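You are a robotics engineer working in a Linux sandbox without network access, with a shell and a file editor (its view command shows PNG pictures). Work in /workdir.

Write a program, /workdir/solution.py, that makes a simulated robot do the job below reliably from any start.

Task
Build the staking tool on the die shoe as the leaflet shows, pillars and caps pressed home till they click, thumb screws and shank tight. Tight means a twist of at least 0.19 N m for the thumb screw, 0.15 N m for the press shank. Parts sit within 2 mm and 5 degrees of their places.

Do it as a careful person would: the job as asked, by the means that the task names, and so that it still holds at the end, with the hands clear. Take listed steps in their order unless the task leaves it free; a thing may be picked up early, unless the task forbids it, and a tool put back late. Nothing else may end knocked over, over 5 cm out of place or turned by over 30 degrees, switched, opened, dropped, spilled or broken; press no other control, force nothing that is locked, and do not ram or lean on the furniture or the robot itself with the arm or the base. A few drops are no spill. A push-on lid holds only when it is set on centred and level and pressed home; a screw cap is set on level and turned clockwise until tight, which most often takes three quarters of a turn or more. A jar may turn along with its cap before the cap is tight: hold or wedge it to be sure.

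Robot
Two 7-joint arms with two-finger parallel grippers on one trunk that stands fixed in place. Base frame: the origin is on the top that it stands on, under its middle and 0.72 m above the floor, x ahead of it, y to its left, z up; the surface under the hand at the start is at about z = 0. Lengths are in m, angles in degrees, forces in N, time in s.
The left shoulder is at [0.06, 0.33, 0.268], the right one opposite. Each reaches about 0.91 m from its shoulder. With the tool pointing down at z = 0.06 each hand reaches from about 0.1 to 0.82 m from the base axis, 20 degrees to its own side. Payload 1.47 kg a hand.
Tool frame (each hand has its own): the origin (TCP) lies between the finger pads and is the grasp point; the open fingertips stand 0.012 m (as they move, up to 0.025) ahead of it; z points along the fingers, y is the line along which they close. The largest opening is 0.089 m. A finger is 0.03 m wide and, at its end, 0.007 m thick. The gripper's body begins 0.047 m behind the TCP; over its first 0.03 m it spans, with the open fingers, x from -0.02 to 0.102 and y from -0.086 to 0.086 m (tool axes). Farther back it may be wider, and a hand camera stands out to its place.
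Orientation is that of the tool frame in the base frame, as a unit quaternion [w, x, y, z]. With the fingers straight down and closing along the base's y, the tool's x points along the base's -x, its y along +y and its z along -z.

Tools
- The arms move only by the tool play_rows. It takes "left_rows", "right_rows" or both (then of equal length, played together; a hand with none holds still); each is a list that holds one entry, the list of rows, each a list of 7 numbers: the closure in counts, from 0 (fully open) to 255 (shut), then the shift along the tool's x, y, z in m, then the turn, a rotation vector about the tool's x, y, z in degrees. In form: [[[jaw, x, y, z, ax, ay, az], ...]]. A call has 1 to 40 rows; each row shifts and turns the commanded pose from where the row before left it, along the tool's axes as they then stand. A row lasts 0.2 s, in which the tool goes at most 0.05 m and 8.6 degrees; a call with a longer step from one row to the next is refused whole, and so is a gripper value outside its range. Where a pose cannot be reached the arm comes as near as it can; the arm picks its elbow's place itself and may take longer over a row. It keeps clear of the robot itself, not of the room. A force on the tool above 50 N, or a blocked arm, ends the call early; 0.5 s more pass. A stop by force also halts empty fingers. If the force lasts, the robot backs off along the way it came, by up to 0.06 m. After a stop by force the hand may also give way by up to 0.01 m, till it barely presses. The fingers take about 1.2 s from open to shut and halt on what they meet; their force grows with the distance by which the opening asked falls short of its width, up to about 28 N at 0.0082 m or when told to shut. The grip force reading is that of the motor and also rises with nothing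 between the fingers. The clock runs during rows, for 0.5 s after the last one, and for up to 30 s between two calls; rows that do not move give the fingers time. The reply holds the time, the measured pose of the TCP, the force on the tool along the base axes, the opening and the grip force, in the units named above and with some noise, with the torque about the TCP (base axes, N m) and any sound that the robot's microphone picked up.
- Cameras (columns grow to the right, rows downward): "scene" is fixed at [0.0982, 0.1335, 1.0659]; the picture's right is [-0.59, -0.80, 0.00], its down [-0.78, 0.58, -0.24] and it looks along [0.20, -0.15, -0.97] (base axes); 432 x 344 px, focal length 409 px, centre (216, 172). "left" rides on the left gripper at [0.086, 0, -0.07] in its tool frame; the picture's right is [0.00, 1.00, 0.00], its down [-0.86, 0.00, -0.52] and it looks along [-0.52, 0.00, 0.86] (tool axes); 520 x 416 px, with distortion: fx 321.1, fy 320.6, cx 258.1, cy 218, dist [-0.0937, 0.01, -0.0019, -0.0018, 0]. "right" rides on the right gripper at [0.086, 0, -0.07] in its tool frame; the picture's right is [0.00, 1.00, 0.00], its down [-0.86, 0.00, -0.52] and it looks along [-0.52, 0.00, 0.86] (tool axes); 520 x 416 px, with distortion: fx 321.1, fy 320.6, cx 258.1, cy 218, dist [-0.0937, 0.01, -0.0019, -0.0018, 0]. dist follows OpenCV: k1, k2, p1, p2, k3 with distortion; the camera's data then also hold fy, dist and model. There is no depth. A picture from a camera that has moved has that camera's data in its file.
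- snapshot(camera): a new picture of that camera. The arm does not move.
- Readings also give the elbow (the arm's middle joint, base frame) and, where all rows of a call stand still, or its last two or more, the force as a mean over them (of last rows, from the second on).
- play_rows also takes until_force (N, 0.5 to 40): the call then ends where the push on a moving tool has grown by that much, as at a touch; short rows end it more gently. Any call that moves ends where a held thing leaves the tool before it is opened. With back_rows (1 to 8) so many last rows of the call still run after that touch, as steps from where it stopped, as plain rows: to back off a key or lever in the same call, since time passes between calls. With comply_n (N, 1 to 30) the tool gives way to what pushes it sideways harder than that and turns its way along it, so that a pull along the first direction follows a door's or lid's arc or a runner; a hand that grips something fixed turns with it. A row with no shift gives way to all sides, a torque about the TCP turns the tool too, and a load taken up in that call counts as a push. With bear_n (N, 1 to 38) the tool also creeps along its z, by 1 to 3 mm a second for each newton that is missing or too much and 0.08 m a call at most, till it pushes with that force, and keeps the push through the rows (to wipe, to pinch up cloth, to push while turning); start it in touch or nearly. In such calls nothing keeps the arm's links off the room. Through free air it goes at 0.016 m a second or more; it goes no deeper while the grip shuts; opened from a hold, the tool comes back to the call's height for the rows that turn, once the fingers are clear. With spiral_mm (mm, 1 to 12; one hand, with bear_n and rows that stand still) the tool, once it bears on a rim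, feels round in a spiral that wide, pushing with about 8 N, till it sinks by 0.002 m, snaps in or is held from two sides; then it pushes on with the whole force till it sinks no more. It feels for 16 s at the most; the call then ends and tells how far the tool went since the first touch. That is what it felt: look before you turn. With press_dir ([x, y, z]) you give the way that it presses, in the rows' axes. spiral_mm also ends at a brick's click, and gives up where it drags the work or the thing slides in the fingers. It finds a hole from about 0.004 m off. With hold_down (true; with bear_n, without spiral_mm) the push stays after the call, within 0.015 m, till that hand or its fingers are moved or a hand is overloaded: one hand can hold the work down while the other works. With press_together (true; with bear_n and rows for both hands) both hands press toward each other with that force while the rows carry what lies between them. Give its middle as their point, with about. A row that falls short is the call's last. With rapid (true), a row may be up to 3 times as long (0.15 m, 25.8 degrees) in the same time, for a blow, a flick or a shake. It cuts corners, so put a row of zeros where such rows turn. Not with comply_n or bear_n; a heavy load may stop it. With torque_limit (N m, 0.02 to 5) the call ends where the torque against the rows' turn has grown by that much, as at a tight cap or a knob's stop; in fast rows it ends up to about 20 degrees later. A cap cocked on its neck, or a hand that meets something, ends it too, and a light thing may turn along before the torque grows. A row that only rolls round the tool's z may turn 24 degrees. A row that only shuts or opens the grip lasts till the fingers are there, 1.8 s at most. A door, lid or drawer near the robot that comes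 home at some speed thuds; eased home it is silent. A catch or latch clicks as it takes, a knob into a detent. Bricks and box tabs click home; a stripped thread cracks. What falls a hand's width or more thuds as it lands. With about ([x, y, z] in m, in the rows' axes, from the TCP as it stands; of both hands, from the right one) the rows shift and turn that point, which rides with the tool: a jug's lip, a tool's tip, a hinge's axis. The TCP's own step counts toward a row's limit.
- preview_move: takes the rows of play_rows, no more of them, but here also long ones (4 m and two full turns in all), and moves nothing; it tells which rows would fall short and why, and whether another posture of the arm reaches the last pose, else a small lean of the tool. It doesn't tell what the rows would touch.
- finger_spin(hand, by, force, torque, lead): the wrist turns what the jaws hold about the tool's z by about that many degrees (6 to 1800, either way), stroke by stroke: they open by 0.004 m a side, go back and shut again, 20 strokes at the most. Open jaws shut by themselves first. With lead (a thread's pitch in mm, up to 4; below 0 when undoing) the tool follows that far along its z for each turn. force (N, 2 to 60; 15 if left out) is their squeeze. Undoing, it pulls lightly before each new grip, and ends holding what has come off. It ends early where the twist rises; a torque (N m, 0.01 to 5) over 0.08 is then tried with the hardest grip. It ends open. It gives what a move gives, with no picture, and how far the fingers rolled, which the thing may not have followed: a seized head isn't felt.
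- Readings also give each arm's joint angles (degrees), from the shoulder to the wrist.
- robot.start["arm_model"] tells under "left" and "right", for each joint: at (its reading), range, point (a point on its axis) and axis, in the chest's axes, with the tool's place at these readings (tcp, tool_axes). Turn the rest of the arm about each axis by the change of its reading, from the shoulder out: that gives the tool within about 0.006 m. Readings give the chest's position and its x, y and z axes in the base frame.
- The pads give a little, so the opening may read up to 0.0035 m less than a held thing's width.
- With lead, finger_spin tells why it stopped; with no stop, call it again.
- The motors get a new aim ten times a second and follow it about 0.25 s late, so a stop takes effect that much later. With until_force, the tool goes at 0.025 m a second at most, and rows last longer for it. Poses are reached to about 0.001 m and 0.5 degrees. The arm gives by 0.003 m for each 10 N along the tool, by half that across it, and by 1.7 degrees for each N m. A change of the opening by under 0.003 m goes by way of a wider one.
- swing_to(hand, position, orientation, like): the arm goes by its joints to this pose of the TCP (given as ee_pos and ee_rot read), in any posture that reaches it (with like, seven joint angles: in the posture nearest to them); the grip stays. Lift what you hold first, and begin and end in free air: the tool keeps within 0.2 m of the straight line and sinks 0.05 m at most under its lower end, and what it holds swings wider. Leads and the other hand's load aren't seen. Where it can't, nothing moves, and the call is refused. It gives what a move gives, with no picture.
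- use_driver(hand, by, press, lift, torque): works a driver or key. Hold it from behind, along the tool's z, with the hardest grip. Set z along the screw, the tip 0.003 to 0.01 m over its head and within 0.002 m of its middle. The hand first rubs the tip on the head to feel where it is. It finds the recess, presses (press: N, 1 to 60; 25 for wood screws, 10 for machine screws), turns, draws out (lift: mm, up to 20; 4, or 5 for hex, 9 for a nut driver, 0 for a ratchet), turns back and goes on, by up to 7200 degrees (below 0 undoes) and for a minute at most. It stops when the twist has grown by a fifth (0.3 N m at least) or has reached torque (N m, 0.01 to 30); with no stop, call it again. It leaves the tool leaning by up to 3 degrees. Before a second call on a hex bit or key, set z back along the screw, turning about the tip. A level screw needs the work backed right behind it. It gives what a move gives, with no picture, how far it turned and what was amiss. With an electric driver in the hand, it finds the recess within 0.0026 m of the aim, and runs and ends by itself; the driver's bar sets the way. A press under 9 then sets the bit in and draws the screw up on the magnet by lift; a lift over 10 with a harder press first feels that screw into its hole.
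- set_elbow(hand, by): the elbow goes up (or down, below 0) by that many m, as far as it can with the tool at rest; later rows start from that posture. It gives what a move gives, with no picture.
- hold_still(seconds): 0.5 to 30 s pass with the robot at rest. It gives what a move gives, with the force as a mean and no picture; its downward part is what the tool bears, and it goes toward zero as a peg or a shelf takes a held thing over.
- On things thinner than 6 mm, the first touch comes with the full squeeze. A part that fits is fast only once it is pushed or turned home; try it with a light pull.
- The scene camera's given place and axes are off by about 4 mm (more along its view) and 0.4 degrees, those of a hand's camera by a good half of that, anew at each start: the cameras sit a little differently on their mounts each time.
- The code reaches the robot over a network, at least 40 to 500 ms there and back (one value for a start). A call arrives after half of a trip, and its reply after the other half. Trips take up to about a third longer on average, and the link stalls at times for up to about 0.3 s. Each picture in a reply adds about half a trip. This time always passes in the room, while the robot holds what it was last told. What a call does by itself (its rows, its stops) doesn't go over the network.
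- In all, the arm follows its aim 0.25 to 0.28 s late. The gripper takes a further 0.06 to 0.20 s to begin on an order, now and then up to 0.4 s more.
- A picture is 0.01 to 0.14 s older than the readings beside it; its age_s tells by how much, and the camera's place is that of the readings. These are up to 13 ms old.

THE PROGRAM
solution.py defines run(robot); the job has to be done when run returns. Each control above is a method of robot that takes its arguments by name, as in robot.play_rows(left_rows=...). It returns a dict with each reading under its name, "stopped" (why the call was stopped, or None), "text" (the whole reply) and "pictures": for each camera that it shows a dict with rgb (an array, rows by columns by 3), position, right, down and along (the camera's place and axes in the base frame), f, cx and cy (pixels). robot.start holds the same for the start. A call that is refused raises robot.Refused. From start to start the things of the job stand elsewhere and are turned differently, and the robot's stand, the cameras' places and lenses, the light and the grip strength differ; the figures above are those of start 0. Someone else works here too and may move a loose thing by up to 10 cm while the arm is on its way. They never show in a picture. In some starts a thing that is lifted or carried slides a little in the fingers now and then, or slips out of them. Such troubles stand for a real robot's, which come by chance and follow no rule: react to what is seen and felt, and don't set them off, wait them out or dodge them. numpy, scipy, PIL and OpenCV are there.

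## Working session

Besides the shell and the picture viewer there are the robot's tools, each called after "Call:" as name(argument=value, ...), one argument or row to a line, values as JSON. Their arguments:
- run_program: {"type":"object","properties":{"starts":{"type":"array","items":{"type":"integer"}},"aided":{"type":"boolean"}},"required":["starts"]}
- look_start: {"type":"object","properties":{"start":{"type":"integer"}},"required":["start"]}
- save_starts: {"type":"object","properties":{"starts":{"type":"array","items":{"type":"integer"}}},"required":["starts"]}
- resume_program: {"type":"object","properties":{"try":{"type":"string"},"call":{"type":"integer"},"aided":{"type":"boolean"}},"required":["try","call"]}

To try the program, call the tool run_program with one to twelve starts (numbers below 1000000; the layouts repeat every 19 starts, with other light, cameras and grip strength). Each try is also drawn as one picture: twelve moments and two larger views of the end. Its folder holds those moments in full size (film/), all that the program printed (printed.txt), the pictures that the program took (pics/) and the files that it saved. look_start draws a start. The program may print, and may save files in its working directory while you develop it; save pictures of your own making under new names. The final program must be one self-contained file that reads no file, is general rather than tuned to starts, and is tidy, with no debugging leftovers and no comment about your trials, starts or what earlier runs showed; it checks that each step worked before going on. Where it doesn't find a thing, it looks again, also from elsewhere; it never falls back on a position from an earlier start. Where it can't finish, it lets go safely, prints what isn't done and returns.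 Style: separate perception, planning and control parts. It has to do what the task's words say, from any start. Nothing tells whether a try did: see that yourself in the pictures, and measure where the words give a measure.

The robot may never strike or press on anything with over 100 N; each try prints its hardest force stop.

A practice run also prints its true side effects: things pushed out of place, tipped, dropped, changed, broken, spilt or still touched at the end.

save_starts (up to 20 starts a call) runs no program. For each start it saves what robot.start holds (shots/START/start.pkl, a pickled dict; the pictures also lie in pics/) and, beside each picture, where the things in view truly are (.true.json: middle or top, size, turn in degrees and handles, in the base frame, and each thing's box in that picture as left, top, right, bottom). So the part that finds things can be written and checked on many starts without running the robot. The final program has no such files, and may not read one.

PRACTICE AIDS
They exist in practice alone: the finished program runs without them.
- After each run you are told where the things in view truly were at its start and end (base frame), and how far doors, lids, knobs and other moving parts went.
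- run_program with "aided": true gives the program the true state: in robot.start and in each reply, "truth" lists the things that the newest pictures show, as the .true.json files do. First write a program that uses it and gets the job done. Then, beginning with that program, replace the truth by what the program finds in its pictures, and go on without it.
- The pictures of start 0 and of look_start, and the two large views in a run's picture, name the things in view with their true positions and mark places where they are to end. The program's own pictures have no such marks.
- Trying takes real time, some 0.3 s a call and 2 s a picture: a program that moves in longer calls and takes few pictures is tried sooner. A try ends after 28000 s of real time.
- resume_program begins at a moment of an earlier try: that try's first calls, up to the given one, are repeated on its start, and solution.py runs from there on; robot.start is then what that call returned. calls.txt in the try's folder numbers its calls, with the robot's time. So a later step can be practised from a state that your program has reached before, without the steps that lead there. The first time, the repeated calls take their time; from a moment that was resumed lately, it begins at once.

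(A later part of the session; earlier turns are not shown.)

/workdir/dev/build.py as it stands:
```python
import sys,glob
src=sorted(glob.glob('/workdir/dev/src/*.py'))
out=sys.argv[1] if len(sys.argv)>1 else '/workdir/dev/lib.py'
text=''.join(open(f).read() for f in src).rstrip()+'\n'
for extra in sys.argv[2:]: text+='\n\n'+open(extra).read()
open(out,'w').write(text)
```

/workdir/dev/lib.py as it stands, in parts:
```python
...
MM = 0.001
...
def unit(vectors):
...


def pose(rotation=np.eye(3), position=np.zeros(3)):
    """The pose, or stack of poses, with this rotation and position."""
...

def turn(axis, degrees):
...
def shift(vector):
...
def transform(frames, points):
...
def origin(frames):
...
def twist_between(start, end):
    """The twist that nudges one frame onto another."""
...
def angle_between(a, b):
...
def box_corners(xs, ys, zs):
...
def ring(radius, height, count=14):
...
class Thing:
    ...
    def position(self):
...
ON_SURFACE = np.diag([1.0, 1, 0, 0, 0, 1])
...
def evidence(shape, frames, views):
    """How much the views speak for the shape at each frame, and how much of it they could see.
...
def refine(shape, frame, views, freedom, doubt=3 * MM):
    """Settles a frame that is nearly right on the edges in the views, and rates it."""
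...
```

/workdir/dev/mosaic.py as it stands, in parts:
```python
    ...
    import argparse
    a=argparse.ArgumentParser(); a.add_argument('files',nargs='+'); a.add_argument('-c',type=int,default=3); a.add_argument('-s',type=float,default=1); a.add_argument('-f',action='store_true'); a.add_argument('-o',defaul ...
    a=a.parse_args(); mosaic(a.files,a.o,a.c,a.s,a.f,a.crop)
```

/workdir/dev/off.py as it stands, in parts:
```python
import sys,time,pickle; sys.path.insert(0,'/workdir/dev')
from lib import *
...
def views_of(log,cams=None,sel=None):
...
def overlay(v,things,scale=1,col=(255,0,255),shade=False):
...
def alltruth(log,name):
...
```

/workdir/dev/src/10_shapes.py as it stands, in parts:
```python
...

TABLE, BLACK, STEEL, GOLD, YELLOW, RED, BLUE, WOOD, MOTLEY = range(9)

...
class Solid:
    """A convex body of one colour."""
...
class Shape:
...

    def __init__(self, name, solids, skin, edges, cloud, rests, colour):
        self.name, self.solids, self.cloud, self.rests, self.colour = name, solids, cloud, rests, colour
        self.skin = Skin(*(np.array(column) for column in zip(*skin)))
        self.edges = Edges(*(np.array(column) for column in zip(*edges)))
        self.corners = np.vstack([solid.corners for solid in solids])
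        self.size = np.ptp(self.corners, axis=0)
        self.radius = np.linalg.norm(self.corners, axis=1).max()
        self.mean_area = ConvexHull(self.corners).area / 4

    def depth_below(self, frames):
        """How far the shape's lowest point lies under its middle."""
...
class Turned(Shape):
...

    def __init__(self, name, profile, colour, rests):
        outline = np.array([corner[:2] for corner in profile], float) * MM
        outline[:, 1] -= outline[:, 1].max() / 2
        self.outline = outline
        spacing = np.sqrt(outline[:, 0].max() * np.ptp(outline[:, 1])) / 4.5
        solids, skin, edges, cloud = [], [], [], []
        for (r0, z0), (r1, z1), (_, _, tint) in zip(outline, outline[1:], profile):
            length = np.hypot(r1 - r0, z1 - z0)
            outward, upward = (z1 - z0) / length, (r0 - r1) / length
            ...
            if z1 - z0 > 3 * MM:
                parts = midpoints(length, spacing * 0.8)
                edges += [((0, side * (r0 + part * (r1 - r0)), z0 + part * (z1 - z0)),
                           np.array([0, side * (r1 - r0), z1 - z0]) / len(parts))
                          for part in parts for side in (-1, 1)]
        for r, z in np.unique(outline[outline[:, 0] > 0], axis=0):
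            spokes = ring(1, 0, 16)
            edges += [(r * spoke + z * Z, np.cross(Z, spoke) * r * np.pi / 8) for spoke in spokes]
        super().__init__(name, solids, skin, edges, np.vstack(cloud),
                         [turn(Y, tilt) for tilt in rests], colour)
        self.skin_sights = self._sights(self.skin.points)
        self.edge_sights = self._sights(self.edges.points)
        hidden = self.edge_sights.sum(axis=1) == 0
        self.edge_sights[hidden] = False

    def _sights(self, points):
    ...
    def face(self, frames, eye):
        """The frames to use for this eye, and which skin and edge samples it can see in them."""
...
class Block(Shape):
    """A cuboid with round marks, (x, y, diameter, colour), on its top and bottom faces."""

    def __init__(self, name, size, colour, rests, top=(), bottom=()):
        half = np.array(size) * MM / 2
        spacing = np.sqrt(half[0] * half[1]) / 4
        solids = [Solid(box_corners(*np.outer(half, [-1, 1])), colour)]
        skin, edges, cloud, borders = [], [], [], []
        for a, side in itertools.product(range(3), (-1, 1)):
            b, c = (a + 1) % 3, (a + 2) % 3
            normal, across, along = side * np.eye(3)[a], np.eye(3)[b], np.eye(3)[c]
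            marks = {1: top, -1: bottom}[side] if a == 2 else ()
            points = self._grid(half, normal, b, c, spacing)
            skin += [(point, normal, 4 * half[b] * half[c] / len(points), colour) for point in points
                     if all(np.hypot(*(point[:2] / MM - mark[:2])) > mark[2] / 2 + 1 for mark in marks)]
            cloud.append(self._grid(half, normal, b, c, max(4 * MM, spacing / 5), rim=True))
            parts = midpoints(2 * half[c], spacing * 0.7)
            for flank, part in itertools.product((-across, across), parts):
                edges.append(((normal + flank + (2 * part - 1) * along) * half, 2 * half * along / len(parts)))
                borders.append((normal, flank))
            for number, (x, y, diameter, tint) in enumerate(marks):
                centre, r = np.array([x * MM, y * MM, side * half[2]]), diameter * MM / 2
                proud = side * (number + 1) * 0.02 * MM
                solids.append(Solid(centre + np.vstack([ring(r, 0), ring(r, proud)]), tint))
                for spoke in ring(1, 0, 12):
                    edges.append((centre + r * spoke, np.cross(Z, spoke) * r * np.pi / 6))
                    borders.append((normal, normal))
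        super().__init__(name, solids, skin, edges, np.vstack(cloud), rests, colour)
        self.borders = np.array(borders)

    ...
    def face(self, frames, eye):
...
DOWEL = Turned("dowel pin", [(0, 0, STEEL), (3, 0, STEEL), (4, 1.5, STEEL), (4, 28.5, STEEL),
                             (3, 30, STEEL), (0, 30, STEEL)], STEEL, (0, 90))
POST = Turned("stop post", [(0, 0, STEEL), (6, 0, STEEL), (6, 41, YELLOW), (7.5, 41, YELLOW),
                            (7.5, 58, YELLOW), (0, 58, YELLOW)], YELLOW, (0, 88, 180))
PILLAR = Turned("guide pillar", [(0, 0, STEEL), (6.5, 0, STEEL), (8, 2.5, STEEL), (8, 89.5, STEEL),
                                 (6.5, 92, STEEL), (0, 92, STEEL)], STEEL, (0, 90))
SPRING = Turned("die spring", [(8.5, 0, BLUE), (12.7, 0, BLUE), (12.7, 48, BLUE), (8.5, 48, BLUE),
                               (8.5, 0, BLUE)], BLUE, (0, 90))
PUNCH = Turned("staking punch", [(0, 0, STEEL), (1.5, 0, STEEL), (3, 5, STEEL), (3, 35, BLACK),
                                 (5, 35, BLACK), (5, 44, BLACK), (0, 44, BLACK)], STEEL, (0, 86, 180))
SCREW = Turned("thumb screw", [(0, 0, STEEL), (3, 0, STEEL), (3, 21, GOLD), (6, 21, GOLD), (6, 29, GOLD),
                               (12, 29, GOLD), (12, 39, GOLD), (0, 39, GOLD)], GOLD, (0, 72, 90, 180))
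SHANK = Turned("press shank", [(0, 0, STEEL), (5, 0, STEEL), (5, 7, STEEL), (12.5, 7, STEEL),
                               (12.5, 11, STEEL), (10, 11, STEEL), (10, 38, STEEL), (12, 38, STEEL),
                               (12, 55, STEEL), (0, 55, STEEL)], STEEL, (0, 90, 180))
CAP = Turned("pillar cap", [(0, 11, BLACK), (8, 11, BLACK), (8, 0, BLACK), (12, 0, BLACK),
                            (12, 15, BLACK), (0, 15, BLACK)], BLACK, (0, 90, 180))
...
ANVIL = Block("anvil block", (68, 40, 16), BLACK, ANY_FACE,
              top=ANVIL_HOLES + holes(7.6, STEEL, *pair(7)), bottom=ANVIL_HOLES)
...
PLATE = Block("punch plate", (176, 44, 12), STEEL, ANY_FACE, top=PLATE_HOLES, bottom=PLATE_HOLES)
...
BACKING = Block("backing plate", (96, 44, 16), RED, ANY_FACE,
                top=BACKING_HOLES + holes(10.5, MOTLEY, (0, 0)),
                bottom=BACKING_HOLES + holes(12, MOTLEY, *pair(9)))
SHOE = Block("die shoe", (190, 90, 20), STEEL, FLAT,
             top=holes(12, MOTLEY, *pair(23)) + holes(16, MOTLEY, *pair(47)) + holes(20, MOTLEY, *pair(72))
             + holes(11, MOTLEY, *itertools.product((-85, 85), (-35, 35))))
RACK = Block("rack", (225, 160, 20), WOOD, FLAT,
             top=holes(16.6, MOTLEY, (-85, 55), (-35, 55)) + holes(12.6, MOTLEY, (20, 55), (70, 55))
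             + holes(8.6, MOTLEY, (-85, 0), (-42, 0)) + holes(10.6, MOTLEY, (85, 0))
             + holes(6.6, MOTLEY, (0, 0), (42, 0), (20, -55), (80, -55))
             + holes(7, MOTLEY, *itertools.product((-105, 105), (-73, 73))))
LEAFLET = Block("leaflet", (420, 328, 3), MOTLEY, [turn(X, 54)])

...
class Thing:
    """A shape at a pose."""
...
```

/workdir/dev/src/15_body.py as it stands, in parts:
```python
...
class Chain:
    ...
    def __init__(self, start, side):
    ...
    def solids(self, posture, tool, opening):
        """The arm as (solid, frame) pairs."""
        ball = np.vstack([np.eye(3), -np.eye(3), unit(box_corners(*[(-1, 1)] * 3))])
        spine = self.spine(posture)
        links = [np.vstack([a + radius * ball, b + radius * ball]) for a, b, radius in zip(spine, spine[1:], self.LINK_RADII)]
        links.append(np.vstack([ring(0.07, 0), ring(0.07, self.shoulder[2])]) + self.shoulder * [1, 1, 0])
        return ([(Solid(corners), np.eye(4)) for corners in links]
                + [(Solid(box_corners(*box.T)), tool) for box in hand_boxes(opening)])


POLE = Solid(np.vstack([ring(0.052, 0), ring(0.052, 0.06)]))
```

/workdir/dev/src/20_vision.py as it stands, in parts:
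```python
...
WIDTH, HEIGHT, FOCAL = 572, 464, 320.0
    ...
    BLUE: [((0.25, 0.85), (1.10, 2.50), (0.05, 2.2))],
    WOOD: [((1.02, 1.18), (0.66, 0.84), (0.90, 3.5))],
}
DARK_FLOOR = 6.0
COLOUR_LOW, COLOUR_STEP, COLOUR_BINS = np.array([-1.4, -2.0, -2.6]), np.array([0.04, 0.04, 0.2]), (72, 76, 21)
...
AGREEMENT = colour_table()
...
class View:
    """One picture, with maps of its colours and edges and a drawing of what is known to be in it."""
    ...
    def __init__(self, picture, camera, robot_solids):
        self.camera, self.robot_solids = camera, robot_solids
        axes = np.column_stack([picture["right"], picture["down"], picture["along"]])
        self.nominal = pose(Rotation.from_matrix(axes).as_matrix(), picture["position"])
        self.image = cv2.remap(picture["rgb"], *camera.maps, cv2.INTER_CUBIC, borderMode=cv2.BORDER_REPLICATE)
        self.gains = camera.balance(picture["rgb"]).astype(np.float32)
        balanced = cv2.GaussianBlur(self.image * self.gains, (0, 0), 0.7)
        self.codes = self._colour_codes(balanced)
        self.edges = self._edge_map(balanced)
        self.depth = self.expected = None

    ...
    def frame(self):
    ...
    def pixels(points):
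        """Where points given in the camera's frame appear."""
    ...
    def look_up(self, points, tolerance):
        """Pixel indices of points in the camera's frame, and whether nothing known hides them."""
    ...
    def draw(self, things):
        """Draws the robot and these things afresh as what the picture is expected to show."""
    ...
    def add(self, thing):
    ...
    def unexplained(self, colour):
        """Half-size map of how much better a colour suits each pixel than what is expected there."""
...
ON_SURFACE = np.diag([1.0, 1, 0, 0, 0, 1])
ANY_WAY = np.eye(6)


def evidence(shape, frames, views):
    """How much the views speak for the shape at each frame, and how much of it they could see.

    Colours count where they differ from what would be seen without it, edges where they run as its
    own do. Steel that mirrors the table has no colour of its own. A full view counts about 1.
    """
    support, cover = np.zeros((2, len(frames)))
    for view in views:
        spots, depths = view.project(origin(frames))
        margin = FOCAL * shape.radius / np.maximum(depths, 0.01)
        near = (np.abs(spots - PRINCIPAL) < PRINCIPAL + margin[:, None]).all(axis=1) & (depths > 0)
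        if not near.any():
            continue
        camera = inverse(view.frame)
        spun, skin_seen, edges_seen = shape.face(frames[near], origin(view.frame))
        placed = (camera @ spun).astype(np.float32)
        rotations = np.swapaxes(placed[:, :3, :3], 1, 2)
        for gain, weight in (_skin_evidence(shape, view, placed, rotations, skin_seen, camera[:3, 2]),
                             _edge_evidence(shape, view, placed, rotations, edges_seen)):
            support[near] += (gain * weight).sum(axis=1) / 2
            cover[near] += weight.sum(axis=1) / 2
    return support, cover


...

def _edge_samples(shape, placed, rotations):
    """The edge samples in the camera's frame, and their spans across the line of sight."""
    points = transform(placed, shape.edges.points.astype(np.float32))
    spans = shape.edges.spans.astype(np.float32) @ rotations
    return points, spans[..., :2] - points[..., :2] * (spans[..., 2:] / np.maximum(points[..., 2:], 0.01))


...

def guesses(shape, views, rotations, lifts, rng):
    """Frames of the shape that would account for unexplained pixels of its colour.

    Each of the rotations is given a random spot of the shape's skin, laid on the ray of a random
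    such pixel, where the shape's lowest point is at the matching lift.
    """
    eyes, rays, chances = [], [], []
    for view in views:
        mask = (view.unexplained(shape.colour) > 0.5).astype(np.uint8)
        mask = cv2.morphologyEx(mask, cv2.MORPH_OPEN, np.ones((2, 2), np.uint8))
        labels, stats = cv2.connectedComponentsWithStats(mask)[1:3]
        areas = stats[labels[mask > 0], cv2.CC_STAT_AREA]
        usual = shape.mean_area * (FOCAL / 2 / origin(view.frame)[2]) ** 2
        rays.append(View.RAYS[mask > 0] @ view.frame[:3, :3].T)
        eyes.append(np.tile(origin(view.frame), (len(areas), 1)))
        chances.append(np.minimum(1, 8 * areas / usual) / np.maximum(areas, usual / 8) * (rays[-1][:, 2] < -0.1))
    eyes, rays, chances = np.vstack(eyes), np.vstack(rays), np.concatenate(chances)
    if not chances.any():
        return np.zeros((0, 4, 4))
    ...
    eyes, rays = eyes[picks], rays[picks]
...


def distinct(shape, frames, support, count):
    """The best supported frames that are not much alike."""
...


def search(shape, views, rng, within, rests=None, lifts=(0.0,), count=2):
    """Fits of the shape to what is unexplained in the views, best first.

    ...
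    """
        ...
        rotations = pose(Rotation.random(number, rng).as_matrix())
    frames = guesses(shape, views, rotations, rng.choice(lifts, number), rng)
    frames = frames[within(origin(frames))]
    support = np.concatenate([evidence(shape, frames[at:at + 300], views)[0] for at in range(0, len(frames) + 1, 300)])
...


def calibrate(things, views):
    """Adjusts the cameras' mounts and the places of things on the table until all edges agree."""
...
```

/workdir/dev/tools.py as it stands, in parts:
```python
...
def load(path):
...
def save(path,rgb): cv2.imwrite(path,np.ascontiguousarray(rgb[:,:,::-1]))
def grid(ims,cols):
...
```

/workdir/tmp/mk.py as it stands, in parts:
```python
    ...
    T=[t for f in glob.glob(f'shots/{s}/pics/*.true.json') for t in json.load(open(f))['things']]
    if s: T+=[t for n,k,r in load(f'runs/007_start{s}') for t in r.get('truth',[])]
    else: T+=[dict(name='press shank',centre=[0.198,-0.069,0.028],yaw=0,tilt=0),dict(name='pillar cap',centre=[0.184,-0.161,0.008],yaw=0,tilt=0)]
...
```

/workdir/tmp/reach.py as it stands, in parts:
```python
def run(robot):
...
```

```bash
cd /workdir; python - <<'E'
import re
p='dev/src/10_shapes.py'; s=open(p).read()
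s=s.replace("TABLE, BLACK, STEEL, GOLD, YELLOW, RED, BLUE, WOOD, MOTLEY = range(9)","MAT, BLACK, STEEL, GOLD, YELLOW, RED, BLUE, WOOD, PAPER, MOTLEY = range(10)")
s=s.replace('''    def __init__(self, name, solids, skin, edges, cloud, rests, colour):
        self.name, self.solids, self.cloud, self.rests, self.colour = name, solids, cloud, rests, colour
''','''    def __init__(self, name, solids, skin, edges, cloud, rests):
        self.name, self.solids, self.cloud, self.rests = name, solids, cloud, rests
''')
s=s.replace('''        self.corners = np.vstack([solid.corners for solid in solids])
        self.size = np.ptp(self.corners, axis=0)
        self.radius = np.linalg.norm(self.corners, axis=1).max()
        self.mean_area = ConvexHull(self.corners).area / 4
''','''        hull = ConvexHull(np.vstack([solid.corners for solid in solids]).round(4))
        self.corners, self.mean_area = hull.points[hull.vertices], hull.area / 4
        self.size = np.ptp(self.corners, axis=0)
        self.radius = np.linalg.norm(self.corners, axis=1).max()
''')
s=s.replace("def __init__(self, name, profile, colour, rests):","def __init__(self, name, profile, rests):")
s=s.replace('''        super().__init__(name, solids, skin, edges, np.vstack(cloud),
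                         [turn(Y, tilt) for tilt in rests], colour)
''','''        super().__init__(name, solids, skin, edges, np.vstack(cloud), [turn(Y, tilt) for tilt in rests])
''')
s=s.replace('''        hidden = self.edge_sights.sum(axis=1) == 0
        self.edge_sights[hidden] = False
''','')
s=s.replace("def __init__(self, name, size, colour, rests, top=(), bottom=()):","def __init__(self, name, size, colour, rests, top=(), bottom=(), prop=()):")
s=s.replace("solids = [Solid(box_corners(*np.outer(half, [-1, 1])), colour)]","solids = [Solid(np.vstack([box_corners(*np.outer(half, [-1, 1])), *np.multiply(prop, MM)]), colour)]")
s=s.replace("super().__init__(name, solids, skin, edges, np.vstack(cloud), rests, colour)","super().__init__(name, solids, skin, edges, np.vstack(cloud), rests)")
s=re.sub(r"\)\], (STEEL|YELLOW|BLUE|GOLD|BLACK), \(",r")], (",s)
s=s.replace('LEAFLET = Block("leaflet", (420, 328, 3), MOTLEY, [turn(X, 54)])','LEAFLET = Block("leaflet", (420, 326, 2), PAPER, [turn(X, 54)], prop=[(-210, -50, -155), (210, -50, -155)])')
open(p,'w').write(s)

p='dev/src/20_vision.py'; s=open(p).read()
s=s.replace("TABLE","MAT").replace("MAT: [((0.30, 0.68), (0.68, 0.92), (0.25, 1.7)), ((1.02, 1.16), (0.68, 0.86), (0.8, 3.0))],","MAT: [((0.30, 0.68), (0.68, 0.92), (0.25, 1.7))],")
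s=s.replace("    WOOD: [((1.02, 1.18), (0.66, 0.84), (0.90, 3.5))],\n","    WOOD: [((1.02, 1.18), (0.66, 0.84), (0.90, 3.5))],\n    PAPER: [((0.95, 1.08), (0.88, 1.05), (1.0, 3.5))],\n")
s=s.replace("balanced = cv2.GaussianBlur(self.image * self.gains, (0, 0), 0.7)","balanced = cv2.GaussianBlur(np.minimum(self.image * self.gains, 255 * self.gains.min()), (0, 0), 0.7)")
s=s.replace('''            cover[near] += weight.sum(axis=1) / 2
''','''            cover[near] += weight.sum(axis=1) / 2
        support[near] -= _overflow(shape, view, placed)
''')
s=s.replace('''def _edge_samples(''','''def _overflow(shape, view, placed):
    """The share of the shape's outline beyond which something unknown goes on."""
    corners = transform(placed, shape.corners.astype(np.float32))
    rim = np.take_along_axis(corners, (view.pixels(corners) @ COMPASS.T).argmax(axis=1)[..., None], axis=1)
    rim[..., :2] += COMPASS * (1 * MM + 3.5 * rim[..., 2:] / FOCAL)
    sides = np.roll(rim, -1, axis=1) - rim
    fine, coarse, free = view.look_up(rim + np.multiply.outer([0.125, 0.375, 0.625, 0.875], sides), 2 * MM)
    strange = AGREEMENT[MOTLEY].take(view.codes.take(fine)) * (view.expected.take(coarse) == MAT) * free
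    lengths = np.linalg.norm(sides[..., :2], axis=2)
    return (strange.mean(axis=0) * lengths).sum(axis=1) / lengths.sum(axis=1)


def _edge_samples(''')
s=s.replace("ANY_WAY = np.eye(6)\n","ANY_WAY = np.eye(6)\nCOMPASS = ring(1, 0, 12)[:, :2].astype(np.float32)\n")
a=s.index("def guesses("); b=s.index("def distinct(")
s=s[:a]+'''def clues(shape, colour, views):
    """Rays through unexplained pixels of a colour: their eyes, directions and chances to be drawn.

    Each patch of such pixels gets the same chance, unless it is far smaller than the shape.
    """
    eyes, rays, chances = [], [], []
    area = shape.skin.areas[shape.skin.colours == colour].sum() / 4
    for view in views:
        mask = view.unexplained(colour) > 0.5
        labels, stats = cv2.connectedComponentsWithStats(mask.astype(np.uint8))[1:3]
        sizes = stats[labels[mask], cv2.CC_STAT_AREA] / (area * (FOCAL / 2 / origin(view.frame)[2]) ** 2)
        rays.append(View.RAYS[mask] @ view.frame[:3, :3].T)
        eyes.append(np.broadcast_to(origin(view.frame), (len(sizes), 3)))
        chances.append(np.minimum(sizes * 25, np.minimum(1 / sizes, 3 / sizes ** 2)) * (rays[-1][:, 2] < -0.1))
    return np.vstack(eyes), np.vstack(rays), np.concatenate(chances)


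def guesses(shape, colour, views, rotations, lifts, rng):
    """Frames of the shape that would account for unexplained pixels of one of its colours.

    For each of the rotations a spot of the shape's skin is laid on the ray of such a pixel, where
    the shape's lowest point is at the matching lift.
    """
    eyes, rays, chances = clues(shape, colour, views)
    if not chances.any():
        return np.zeros((0, 4, 4))
    picks = rng.choice(len(rays), len(rotations), p=chances / chances.sum())
    eyes, rays, skin = eyes[picks], rays[picks], shape.skin
    spun, seen, _ = shape.face(rotations, Z)
    upward = np.maximum(spun[:, 2, :3] @ skin.normals.T, 0.02) * (seen + 0.01) * skin.areas * (skin.colours == colour)
    spots = skin.points[(upward / rng.exponential(size=upward.shape)).argmax(axis=1)]
    spots = np.einsum("nij,nj->ni", spun[:, :3, :3], spots)
    heights = lifts + shape.depth_below(rotations) + spots[:, 2]
    return pose(rotations[:, :3, :3], eyes + rays * ((heights - eyes[:, 2]) / rays[:, 2])[:, None] - spots)


'''+s[b:]
s=s.replace("    frames = guesses(shape, views, rotations, rng.choice(lifts, number), rng)\n","""    colours = np.unique(shape.skin.colours)
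    frames = np.vstack([guesses(shape, colour, views, share, rng.choice(lifts, len(share)), rng)
                        for colour, share in zip(colours, np.array_split(rotations, len(colours)))])
""")
open(p,'w').write(s)
p='dev/src/15_body.py'; s=open(p).read()
s=s.replace('''        links.append(np.vstack([ring(0.07, 0), ring(0.07, self.shoulder[2])]) + self.shoulder * [1, 1, 0])
''','''        links.append(np.vstack([ring(0.066, 0), ring(0.066, self.shoulder[2])]) + self.shoulder * [1, 1, 0])
        links.append(np.vstack([ring(0.055, 0), ring(0.055, 0.06)]))
''').replace('''

POLE = Solid(np.vstack([ring(0.052, 0), ring(0.052, 0.06)]))
''','')
open(p,'w').write(s)
E
python dev/build.py
cat > tmp/t1.py <<'E'
import sys; sys.path.insert(0,'/workdir/dev')
from off import *
s=int(sys.argv[1]); log=load(f'runs/007_start{s}')
t=time.time(); V,cams=views_of(log); print('views',len(V),time.time()-t)
t=time.time()
for v in V: v.draw([])
print('draw',time.time()-t)
rng=np.random.default_rng(0)
inside=lambda p:(p[:,0]>0.0)&(p[:,0]<0.72)&(abs(p[:,1])<0.9)
things=[]
for shape,n in [(RACK,1),(SHOE,1),(LEAFLET,2),(BACKING,1),(PLATE,1),(SPRING,2),(ANVIL,1),(SCREW,2),(POST,2),(CAP,2),(PILLAR,2),(SHANK,1),(PUNCH,2),(DOWEL,2)]:
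    t=time.time()
    fits=search(shape,V,rng,inside,shape.rests,lifts=(0.004,) if shape is PILLAR else (0.,),count=n)
    tr=alltruth(log,shape.name)
    def err(f): return '%.1f'%(np.linalg.norm(tr[:,:3]-origin(f.frame),axis=1).min()*1000) if len(tr) else '?'
    print(shape.name[:9],'%.1fs'%(time.time()-t),' | '.join('%d,%d t%.0f s%.1f q%.2f e%s'%(*(origin(f.frame)[:2]*1000).round(),angle_between(f.frame[:3,2],Z),f.support,f.quality,err(f)) for f in fits[:n+2]))
    k=0
    for f in fits:
        if k<n and f.quality>0.15 and all(np.linalg.norm(origin(f.frame)-o.position)>0.012+(0.3 if o.shape is shape is LEAFLET else 0) for o in things):
            things.append(Thing(shape,f.frame)); k+=1
            for v in V: v.add(things[-1])
    for x in tr:
        if not any(np.linalg.norm(x[:3]-o.position)<0.005 and o.shape is shape for o in things): print('    MISSED',x*[1000,1000,1000,1,1])
    if shape is PLATE:
        t=time.time(); calibrate([x for x in things if x.shape is not LEAFLET],V); print('cal',time.time()-t,[twist_between(np.eye(4),c.mount)*np.repeat([1000,57.3],3) for c in cams.values()])
        for v in V: v.draw(things)
pickle.dump(([(t.shape.name,t.frame) for t in things],{k:c.mount for k,c in cams.items()}),open(f'tmp/things{s}.pkl','wb'))
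save(f'tmp/m{s}.png',grid([overlay(V[i],things,shade=True) for i in (0,1,6,11,12,13,14,17,18)],3))
E
export OMP_NUM_THREADS=1 OPENBLAS_NUM_THREADS=1; (python tmp/t1.py 1 > tmp/o1.txt 2>&1 &  python tmp/t1.py 5 > tmp/o5.txt 2>&1; wait); cat tmp/o1.txt tmp/o5.txt
```

```text
views 22 2.2085611820220947
draw 0.19344687461853027
rack 7.9s 369,451 t0 s4.6 q0.62 e? | 369,441 t0 s3.2 q0.39 e? | 398,415 t0 s0.9 q0.11 e?
die shoe 4.9s 530,97 t0 s0.4 q0.08 e?
leaflet 4.6s 47,49 t54 s0.1 q0.47 e? | 838,-341 t54 s0.0 q0.24 e? | 604,646 t54 s0.0 q0.05 e?
backing p 9.8s 380,35 t0 s6.5 q0.52 e0.9 | 379,35 t0 s6.2 q0.51 e0.4 | 380,35 t180 s6.0 q0.47 e0.9
punch pla 12.1s 504,-200 t180 s3.0 q0.60 e0.9
cal 1.006101369857788 [array([0.59, 0.25, 1.11, 0.09, 0.13, 0.13]), array([ 0.56,  1.19, -0.43,  0.15, -0.11, -0.08])]
die sprin 3.1s 303,35 t0 s5.4 q0.78 e1.2 | 173,-8 t0 s2.3 q0.67 e0.9
anvil blo 7.9s 406,-64 t180 s3.4 q0.49 e0.5
thumb scr 4.3s 429,234 t0 s5.2 q0.58 e1.1 | 376,253 t0 s4.0 q0.41 e0.9 | 579,577 t180 s0.2 q0.46 e374.3
stop post 3.2s 204,448 t0 s1.5 q0.72 e1.1
    MISSED [557. 560.  29.   0. -25.]
pillar ca 7.7s 154,186 t0 s4.5 q0.37 e0.7 | 154,186 t180 s4.4 q0.29 e0.7 | 214,71 t180 s4.1 q0.37 e0.7 | 214,71 t0 s3.8 q0.44 e0.7
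guide pil 3.3s 422,485 t0 s0.5 q0.47 e0.7 | 422,535 t0 s0.4 q0.44 e0.8 | 493,399 t90 s0.1 q0.05 e117.1
press sha 3.2s 456,708 t90 s0.3 q0.34 e312.6
    MISSED [490. 397.  12.  90. -86.]
staking p 2.6s 405,768 t86 s-0.0 q-0.04 e595.9
    MISSED [201. 208.   4.  86. -15.]
    MISSED [452. 149.   4.  86. 171.]
dowel pin 3.8s 204,213 t90 s3.3 q0.28 e167.1 | 239,376 t0 s2.6 q0.44 e0.9 | 452,157 t90 s1.9 q0.21 e252.6 | 449,144 t90 s1.8 q0.21 e264.7
    MISSED [593. 366.  15.   0.  34.]
views 22 2.305266857147217
draw 0.22939610481262207
rack 5.7s 321,424 t0 s0.7 q0.10 e? | 504,-570 t0 s0.3 q0.12 e? | 509,-570 t0 s0.3 q0.10 e?
die shoe 4.6s 271,153 t0 s8.1 q0.42 e? | 743,618 t0 s0.1 q0.20 e? | 709,676 t0 s0.0 q0.01 e?
leaflet 4.1s 258,-553 t54 s0.4 q0.33 e772.5 | 581,304 t54 s0.1 q0.08 e154.0 | 538,637 t54 s0.0 q0.10 e488.3 | 477,768 t54 s0.0 q0.02 e625.8
    MISSED [577. 150. 133.   0. -90.]
backing p 9.9s 138,132 t0 s6.5 q0.45 e3.2 | 138,132 t180 s5.8 q0.39 e3.3 | 138,132 t180 s5.7 q0.39 e3.3
punch pla 9.0s 
    MISSED [ 367. -108.    6.    0.  174.]
cal 0.7584934234619141 [array([-0.08, -1.12,  2.47, -0.03,  0.17, -0.09]), array([ 0.92, -1.15,  1.4 , -0.2 , -0.01,  0.01])]
die sprin 3.2s 285,-19 t0 s4.3 q0.61 e2.7 | 117,-56 t0 s2.5 q0.76 e2.6 | 114,-58 t90 s0.1 q0.03 e11.3
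anvil blo 5.4s 288,-341 t180 s4.2 q0.71 e3.5 | 707,-223 t90 s0.4 q0.24 e438.7
thumb scr 4.0s 181,301 t0 s1.6 q0.32 e3.1 | 269,245 t90 s0.4 q0.05 e23.6
    MISSED [268. 268.   8.  73. 175.]
stop post 2.8s 195,510 t0 s1.0 q0.61 e2.5 | 158,-468 t88 s0.1 q0.10 e872.2
    MISSED [ 434.  359.   29.    0. -117.]
pillar ca 7.2s 347,89 t180 s4.1 q0.24 e3.1 | 347,89 t0 s4.1 q0.31 e3.1 | 330,-196 t0 s3.0 q0.54 e3.1 | 345,88 t90 s2.4 q0.20 e4.2
guide pil 3.2s 385,-466 t90 s0.4 q0.16 e901.5 | 561,732 t90 s0.0 q0.22 e312.4
    MISSED [373. 435.  50.   0. -90.]
    MISSED [373. 485.  50.   0. -90.]
press sha 4.6s 399,578 t0 s1.1 q0.58 e2.8
staking p 4.1s 85,-466 t180 s0.1 q0.24 e585.1
    MISSED [401.  26.   4.  86. 171.]
    MISSED [428. 122.   4.  86. 166.]
dowel pin 2.7s 401,25 t90 s1.0 q0.13 e67.3
    MISSED [237. 520.  15.   0. -29.]
    MISSED [383.  89.  15.   0.  99.]
```

```bash
cd /workdir; cat > dev/ref.py <<'E'
"""Reference scenes from the truth of a run."""
from off import *
KINDS={s.name:s for s in (DOWEL,POST,PILLAR,SPRING,PUNCH,SCREW,SHANK,CAP,ANVIL,PLATE,BACKING)}
def frame_of(t,shape,flip=False):
    c=np.array(t['centre'])
    if t['tilt']<5:
        F=shift(c)@turn(Z,t['yaw']); F[2,3]=c[2] if c[2]-shape.size[2]/2>0.002 else shape.size[2]/2; return F
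    return shift(c)@turn(Z,t['yaw']+(180 if flip else 0))@turn(Y,t['tilt'])
def reference(s,log,V):
    ts={(t['name'],tuple(t['centre'])):t for n,k,r in log for t in r.get('truth',[])}
    for f in glob.glob(f'/workdir/shots/{s%19}/pics/*.true.json'):
        for t in json.load(open(f))['things']: ts.setdefault((t['name'],tuple(t['centre'])),t)
    pil=min([t['centre'] for t in ts.values() if t['name']=='guide pillar'],key=lambda c:c[1])
    things=[Thing(SHOE,shift([pil[0]-0.105,pil[1]-0.285,0.01])@turn(Z,90)),Thing(RACK,shift([pil[0]-0.055,pil[1]-0.035,0.01])@turn(Z,-90))]
    for v in V: v.draw(things)
    for t in ts.values():
        if t['name'] in KINDS:
            sh=KINDS[t['name']]
            F=frame_of(t,sh)
            if t['tilt']>=5:
                C=np.array([shift(t['centre'])@turn(Z,a)@turn(Y,t['tilt']) for a in range(0,360,3)]); C[:,2,3]=sh.depth_below(C)
                k=evidence(sh,C,V)[0].argmax(); F=C[k]; print('lying',t['name'],t['yaw'],k*3)
            things.append(Thing(sh,F))
    for v in V: v.draw(things)
    return things
import glob,json
E
cat > tmp/a.py <<'E'
import sys; sys.path.insert(0,'dev')
from ref import *
import lib
for s in map(int,sys.argv[1:]):
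    log=load(f'runs/007_start{s}'); V,cams=views_of(log)
    things=reference(s,log,V); true=[t.position.copy() for t in things]
    for rep in range(2):
        calibrate([t for t in things if isinstance(t.shape,Block)],V)
        for v in V: v.draw(things)
        print(s,'cal',[twist_between(np.eye(4),c.mount)*np.repeat([1000,57.3],3) for c in cams.values()])
    for t in things: t.frame=refine(t.shape,t.frame,V,ON_SURFACE).frame
    print('  err',' '.join('%s %.1f,%.1f'%(t.shape.name.split()[-1][:5],*(t.position-p)[:2]*1000) for t,p in zip(things,true)))
    pickle.dump(([(t.shape.name,t.frame) for t in things],{k:c.mount for k,c in cams.items()}),open(f'tmp/ref{s}.pkl','wb'))
    if s==5: save('tmp/m.png',grid([overlay(V[i],things) for i in (9,12,13,20)],2))
E
export OMP_NUM_THREADS=1 OPENBLAS_NUM_THREADS=1; (python tmp/a.py 1 2 3 > tmp/o1.txt 2>&1 &  python tmp/a.py 5 6 16 > tmp/o5.txt 2>&1; wait); cat tmp/o1.txt tmp/o5.txt
```

```text
lying staking punch 171.0 84
lying staking punch -15.0 255
lying press shank -86.0 6
1 cal [array([0.25, 0.41, 0.83, 0.14, 0.22, 0.17]), array([-0.92,  1.22, -5.77, -0.03,  0.14,  0.07])]
1 cal [array([0.29, 0.46, 0.85, 0.15, 0.22, 0.17]), array([-0.9 ,  1.2 , -5.97, -0.04,  0.13,  0.07])]
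  err shoe -0.8,-0.1 rack -0.7,0.1 block -0.7,-0.1 plate -1.5,-0.1 plate -0.3,0.2 pin -0.9,0.6 post -0.9,-0.1 sprin -1.1,0.4 punch -0.4,0.4 pin -0.8,0.2 post 0.4,0.9 punch -0.4,-0.2 pilla -0.5,0.1 screw -0.7,0.1 cap -0.3,0.1 pilla -0.6,0.1 screw -0.7,-0.1 shank -0.9,-0.1 sprin -1.2,-0.3 cap -0.2,-0.4
lying staking punch 69.0 333
lying staking punch 161.0 69
2 cal [array([-0.31,  1.04, -0.02,  0.06,  0.05,  0.07]), array([ 0.58,  0.03,  0.66, -0.37, -0.15, -0.01])]
2 cal [array([-0.3 ,  1.07, -0.02,  0.06,  0.05,  0.07]), array([ 0.56,  0.02,  0.67, -0.37, -0.15, -0.01])]
  err shoe -0.2,-0.4 rack -0.2,-0.1 block -0.2,-0.2 plate 0.3,-1.0 plate -0.5,-0.1 pin 0.2,-0.0 post 0.2,-0.0 sprin 0.0,-0.7 punch -0.1,0.3 pin -0.1,-0.7 post -0.0,-0.6 sprin 0.1,-0.8 punch 0.1,-0.2 pilla -0.2,-0.5 screw -0.3,-0.2 cap -0.3,-0.0 pilla -0.0,-0.4 screw -0.2,-0.5 cap 0.3,-0.5
lying staking punch 91.0 357
lying staking punch -120.0 156
3 cal [array([-2.6 , -1.1 , -2.31,  0.01,  0.34,  0.15]), array([ 0.03,  1.37,  0.96, -0.1 , -0.13, -0.14])]
3 cal [array([-2.6 , -1.07, -2.31,  0.02,  0.34,  0.14]), array([ 0.06,  1.33,  0.98, -0.12, -0.15, -0.13])]
  err shoe 0.3,0.6 rack 0.3,1.1 block 0.5,0.2 plate 0.3,0.8 plate 0.3,0.6 post 0.3,0.1 sprin 0.1,0.6 punch 1.0,0.1 pin 0.8,0.4 post 0.6,0.7 sprin -0.1,1.2 punch 0.1,0.7 pilla 0.2,0.5 screw 0.1,0.1 cap 0.5,1.2 pilla 0.4,0.5 screw 0.1,0.6 cap -0.2,0.9 pin 0.6,0.2
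lying staking punch 166.0 75
lying staking punch 171.0 75
lying thumb screw 175.0 279
5 cal [array([ 1.43, -2.02,  1.83,  0.2 ,  0.16, -0.18]), array([-0.6 ,  1.02,  1.76, -0.29, -0.09,  0.07])]
5 cal [array([ 1.48, -3.82,  2.58, -0.03,  0.23, -0.07]), array([-0.76,  1.07,  1.61, -0.28, -0.06,  0.04])]
  err shoe 0.3,-0.6 rack 0.3,-0.2 block 0.7,-0.4 plate 0.7,-0.2 plate 0.0,-0.5 pin -0.2,-0.7 sprin 0.1,-0.9 punch -0.0,-0.1 post -0.1,-0.9 sprin -0.0,-0.7 punch 0.1,0.3 pilla -0.2,-0.5 cap 0.2,-0.5 pilla 0.2,-0.6 screw -0.2,-0.3 cap 0.1,-0.1 shank 0.0,-0.8 screw 0.3,-0.1 post -0.1,-0.5 pin 0.6,-0.5
lying staking punch -25.0 249
lying staking punch 165.0 75
6 cal [array([-0.4 ,  2.73, -0.27, -0.14,  0.13,  0.33]), array([ 1.74,  0.85, -3.38,  0.06,  0.11,  0.04])]
6 cal [array([-0.34,  2.71, -0.26, -0.15,  0.12,  0.34]), array([ 1.7 ,  0.89, -3.46,  0.07,  0.13,  0.05])]
  err shoe -0.8,0.1 rack -0.7,0.3 block -0.5,0.3 plate -0.4,0.3 plate -1.1,-0.1 pin -0.6,0.2 post -0.5,0.2 sprin -0.6,-0.3 punch 0.1,-0.7 pin -0.7,0.0 post -0.7,0.3 sprin -1.0,0.4 punch -0.4,0.5 pilla -0.7,-0.1 screw -0.8,0.4 cap -0.2,0.4 pilla -0.5,-0.1 screw -0.4,0.1 cap -0.9,0.3 shank -0.7,0.1
lying staking punch -128.0 318
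lying staking punch 8.0 273
16 cal [array([ 2.46,  1.56, -2.65, -0.16, -0.15, -0.  ]), array([-0.46, -1.98, -2.08,  0.2 ,  0.06, -0.01])]
16 cal [array([ 2.31,  2.02, -4.19, -0.21,  0.01,  0.04]), array([-0.25, -2.11, -2.32,  0.21,  0.02, -0.04])]
  err shoe 0.3,0.2 rack 0.4,0.3 block -0.4,0.3 plate 0.1,0.7 plate -0.2,0.6 pin 0.4,0.7 post 0.6,0.2 sprin 0.3,-0.1 punch 0.1,-0.1 pin 0.4,0.4 post 0.8,0.3 sprin 0.4,0.7 punch -0.4,-0.2 pilla 0.5,-0.0 screw 0.2,0.3 cap 0.4,0.6 pilla 0.5,0.1 screw 0.3,0.3 cap 0.6,0.3 shank 0.3,0.3
```

View /workdir/tmp/m.png

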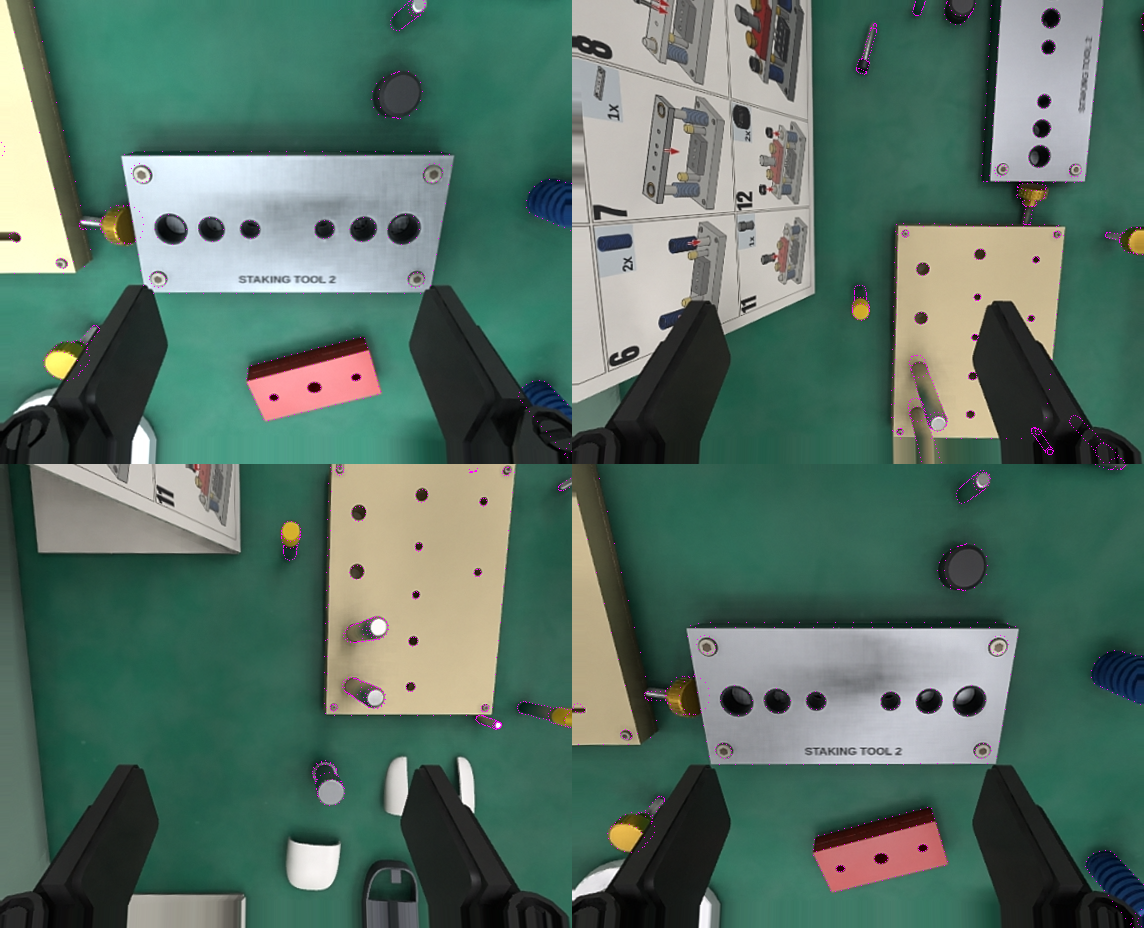

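```bash
cd /workdir; cat >> dev/ref.py <<'E'
ALL={**KINDS,SHOE.name:SHOE,RACK.name:RACK,LEAFLET.name:LEAFLET}
def loadref(s,cams):
    ts,m=pickle.load(open(f'/workdir/tmp/ref{s}.pkl','rb'))
    for k in cams: cams[k].mount=m[k]
    return [Thing(ALL[n],F) for n,F in ts]
E
cat > tmp/a.py <<'E'
import sys; sys.path.insert(0,'dev')
from ref import *
import lib
S={}
for s in (1,2,3,5,6,16):
    log=load(f'runs/007_start{s}'); V,cams=views_of(log); things=loadref(s,cams)
    for v in V: v.draw(things)
    for side in cams:
        T=[Thing(t.shape,t.frame.copy()) for t in things if isinstance(t.shape,Block)]
        for rep in range(2): calibrate(T,[v for v in V if v.side==side])
        print(s,side,T[0].position*1000,twist_between(np.eye(4),cams[side].mount)*np.repeat([1000,57.3],3),np.median(cams[side].mat_colours,axis=0))
    for v in V:
        v.draw(things)
        b=cv2.GaussianBlur(np.minimum(v.image*v.gains,255*v.gains.min()),(0,0),0.7)[::2,::2]
        L=np.log(b+6); val=np.dstack([L[...,0]-L[...,1],L[...,2]-L[...,1],L[...,1]-np.log(106)])
        # surface direction from the drawn depth
        P=transform(v.frame,(View.RAYS*v.depth[...,None]).reshape(-1,3)).reshape(*v.depth.shape,3)
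        n=unit(np.cross(np.gradient(P,axis=0),np.gradient(P,axis=1))); top=np.abs(n[...,2])>0.9
        for c in range(9):
            m=cv2.erode(((v.expected==c)&(v.depth>0)).astype(np.uint8),np.ones((3,3),np.uint8))>0
            for name,mm in (('top',m&top),('side',m&~top)):
                x=val[mm]
                if len(x): S.setdefault((c,name),[]).append(x[np.random.permutation(len(x))[:150]])
names='MAT BLACK STEEL GOLD YELLOW RED BLUE WOOD PAPER'.split()
ims=[]
for c in range(8):
    im=np.full((400,760,3),255,np.uint8)
    for name,col in (('side',(255,0,0)),('top',(0,0,255))):
        if (c,name) not in S: continue
        x=np.vstack(S[c,name]); x=x[np.random.permutation(len(x))[:5000]]
        print(names[c],name,len(x),[np.exp(np.percentile(x[:,k],[3,15,50,85,97])).round(2).tolist() for k in range(3)])
        for a,b,g in x:
            im[int(np.clip(200-b*100,0,399)),int(np.clip(200+a*130,0,399))]=col
            im[int(np.clip(120-g*100,0,399)),int(np.clip(580+a*130,400,759))]=col
    im[200,:400]=0; im[:,200]=0; im[120,400:]=0; im[:,580]=0; cv2.putText(im,names[c],(5,20),0,0.6,(0,0,0)); ims.append(im)
save('tmp/m.png',grid(ims,2))
E
export OMP_NUM_THREADS=1 OPENBLAS_NUM_THREADS=1; python tmp/a.py
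```

```text
1 left [317.35 200.19  10.  ] [0.1  0.16 0.77 0.07 0.22 0.15] [ 56. 108.  84.]
1 right [317.1  199.75  10.  ] [-0.78  1.28 -5.93 -0.03  0.1   0.08] [ 48. 100.  80.]
2 left [317.7  49.7  10. ] [-0.29  1.09 -0.04  0.06  0.07  0.07] [43. 87. 68.]
2 right [317.93  49.41  10.  ] [ 0.64 -0.    0.63 -0.39 -0.16  0.  ] [43. 92. 71.]
3 left [218.47 150.52  10.  ] [-2.51 -0.9  -2.26  0.07  0.31  0.13] [40.  85.  68.5]
3 right [217.99 150.62  10.  ] [ 0.04  1.4   0.82 -0.1  -0.15 -0.15] [44. 90. 70.]
5 left [268.16 149.44  10.  ] [ 1.54 -3.82  2.46 -0.03  0.23 -0.09] [48. 96. 79.]
5 right [268.37 149.32  10.  ] [-0.64  1.02  1.68 -0.3  -0.08  0.06] [ 60. 128. 109.]
6 left [317.41 -49.77  10.  ] [-0.41  2.53 -0.36 -0.19  0.11  0.31] [47. 95. 68.]
6 right [317.03 -49.91  10.  ] [ 1.73  1.08 -3.51  0.1   0.11  0.03] [42. 83. 61.]
16 left [ 318.45 -149.91   10.  ] [ 2.3   2.06 -4.27 -0.18  0.    0.04] [44. 88. 70.]
16 right [ 318.16 -149.6    10.  ] [-0.36 -1.8  -2.32  0.29  0.01 -0.05] [40. 82. 64.]
MAT side 1800 [[0.43, 0.46, 0.52, 0.58, 1.01], [0.78, 0.79, 0.8, 0.82, 0.94], [0.67, 0.83, 0.97, 1.1, 1.33]]
MAT top 5000 [[0.42, 0.47, 0.53, 0.66, 1.06], [0.77, 0.79, 0.81, 0.83, 0.94], [0.68, 0.88, 1.04, 1.2, 1.92]]
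BLACK side 5000 [[0.46, 0.55, 0.76, 0.93, 1.0], [0.76, 0.82, 0.9, 0.99, 1.03], [0.14, 0.18, 0.27, 0.46, 0.64]]
BLACK top 5000 [[0.89, 0.94, 0.98, 1.01, 1.04], [0.96, 0.98, 1.01, 1.05, 1.06], [0.33, 0.46, 0.59, 0.78, 0.87]]
STEEL side 5000 [[0.47, 0.6, 0.84, 0.99, 1.1], [0.73, 0.79, 0.87, 0.97, 0.99], [0.4, 0.54, 0.78, 1.38, 1.92]]
STEEL top 5000 [[0.93, 0.96, 0.99, 1.01, 1.03], [0.94, 0.97, 0.99, 1.0, 1.01], [1.11, 1.32, 1.62, 2.02, 2.51]]
GOLD side 5000 [[0.68, 0.82, 1.16, 1.25, 1.3], [0.18, 0.24, 0.34, 0.43, 0.52], [0.43, 0.51, 0.65, 1.21, 1.74]]
GOLD top 5000 [[1.02, 1.18, 1.26, 1.31, 1.35], [0.32, 0.33, 0.36, 0.43, 0.53], [0.95, 1.13, 1.58, 2.15, 2.51]]
YELLOW side 2217 [[1.04, 1.15, 1.21, 1.24, 1.27], [0.16, 0.18, 0.2, 0.29, 0.51], [0.78, 1.03, 1.26, 1.51, 1.71]]
YELLOW top 2268 [[1.13, 1.16, 1.21, 1.23, 1.26], [0.21, 0.23, 0.26, 0.3, 0.33], [1.57, 1.67, 1.86, 2.02, 2.14]]
RED side 5000 [[1.75, 2.05, 2.46, 2.82, 3.13], [0.69, 0.74, 0.8, 0.9, 0.94], [0.18, 0.22, 0.3, 0.59, 0.89]]
RED top 5000 [[1.57, 1.83, 2.31, 2.75, 2.99], [0.86, 0.89, 0.93, 0.96, 0.97], [0.53, 0.61, 0.8, 1.09, 1.22]]
BLUE side 5000 [[0.36, 0.41, 0.47, 0.58, 0.75], [1.39, 1.5, 1.65, 1.78, 1.9], [0.23, 0.3, 0.42, 0.62, 1.03]]
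BLUE top 5000 [[0.4, 0.47, 0.62, 0.77, 0.82], [1.37, 1.48, 1.75, 2.22, 2.59], [0.12, 0.18, 0.43, 1.05, 1.23]]
WOOD side 5000 [[0.95, 0.99, 1.04, 1.08, 1.11], [0.68, 0.7, 0.72, 0.77, 0.79], [0.44, 0.58, 0.79, 1.53, 1.91]]
WOOD top 5000 [[1.0, 1.05, 1.1, 1.12, 1.14], [0.74, 0.76, 0.77, 0.78, 0.79], [1.58, 1.71, 1.88, 2.03, 2.13]]
```

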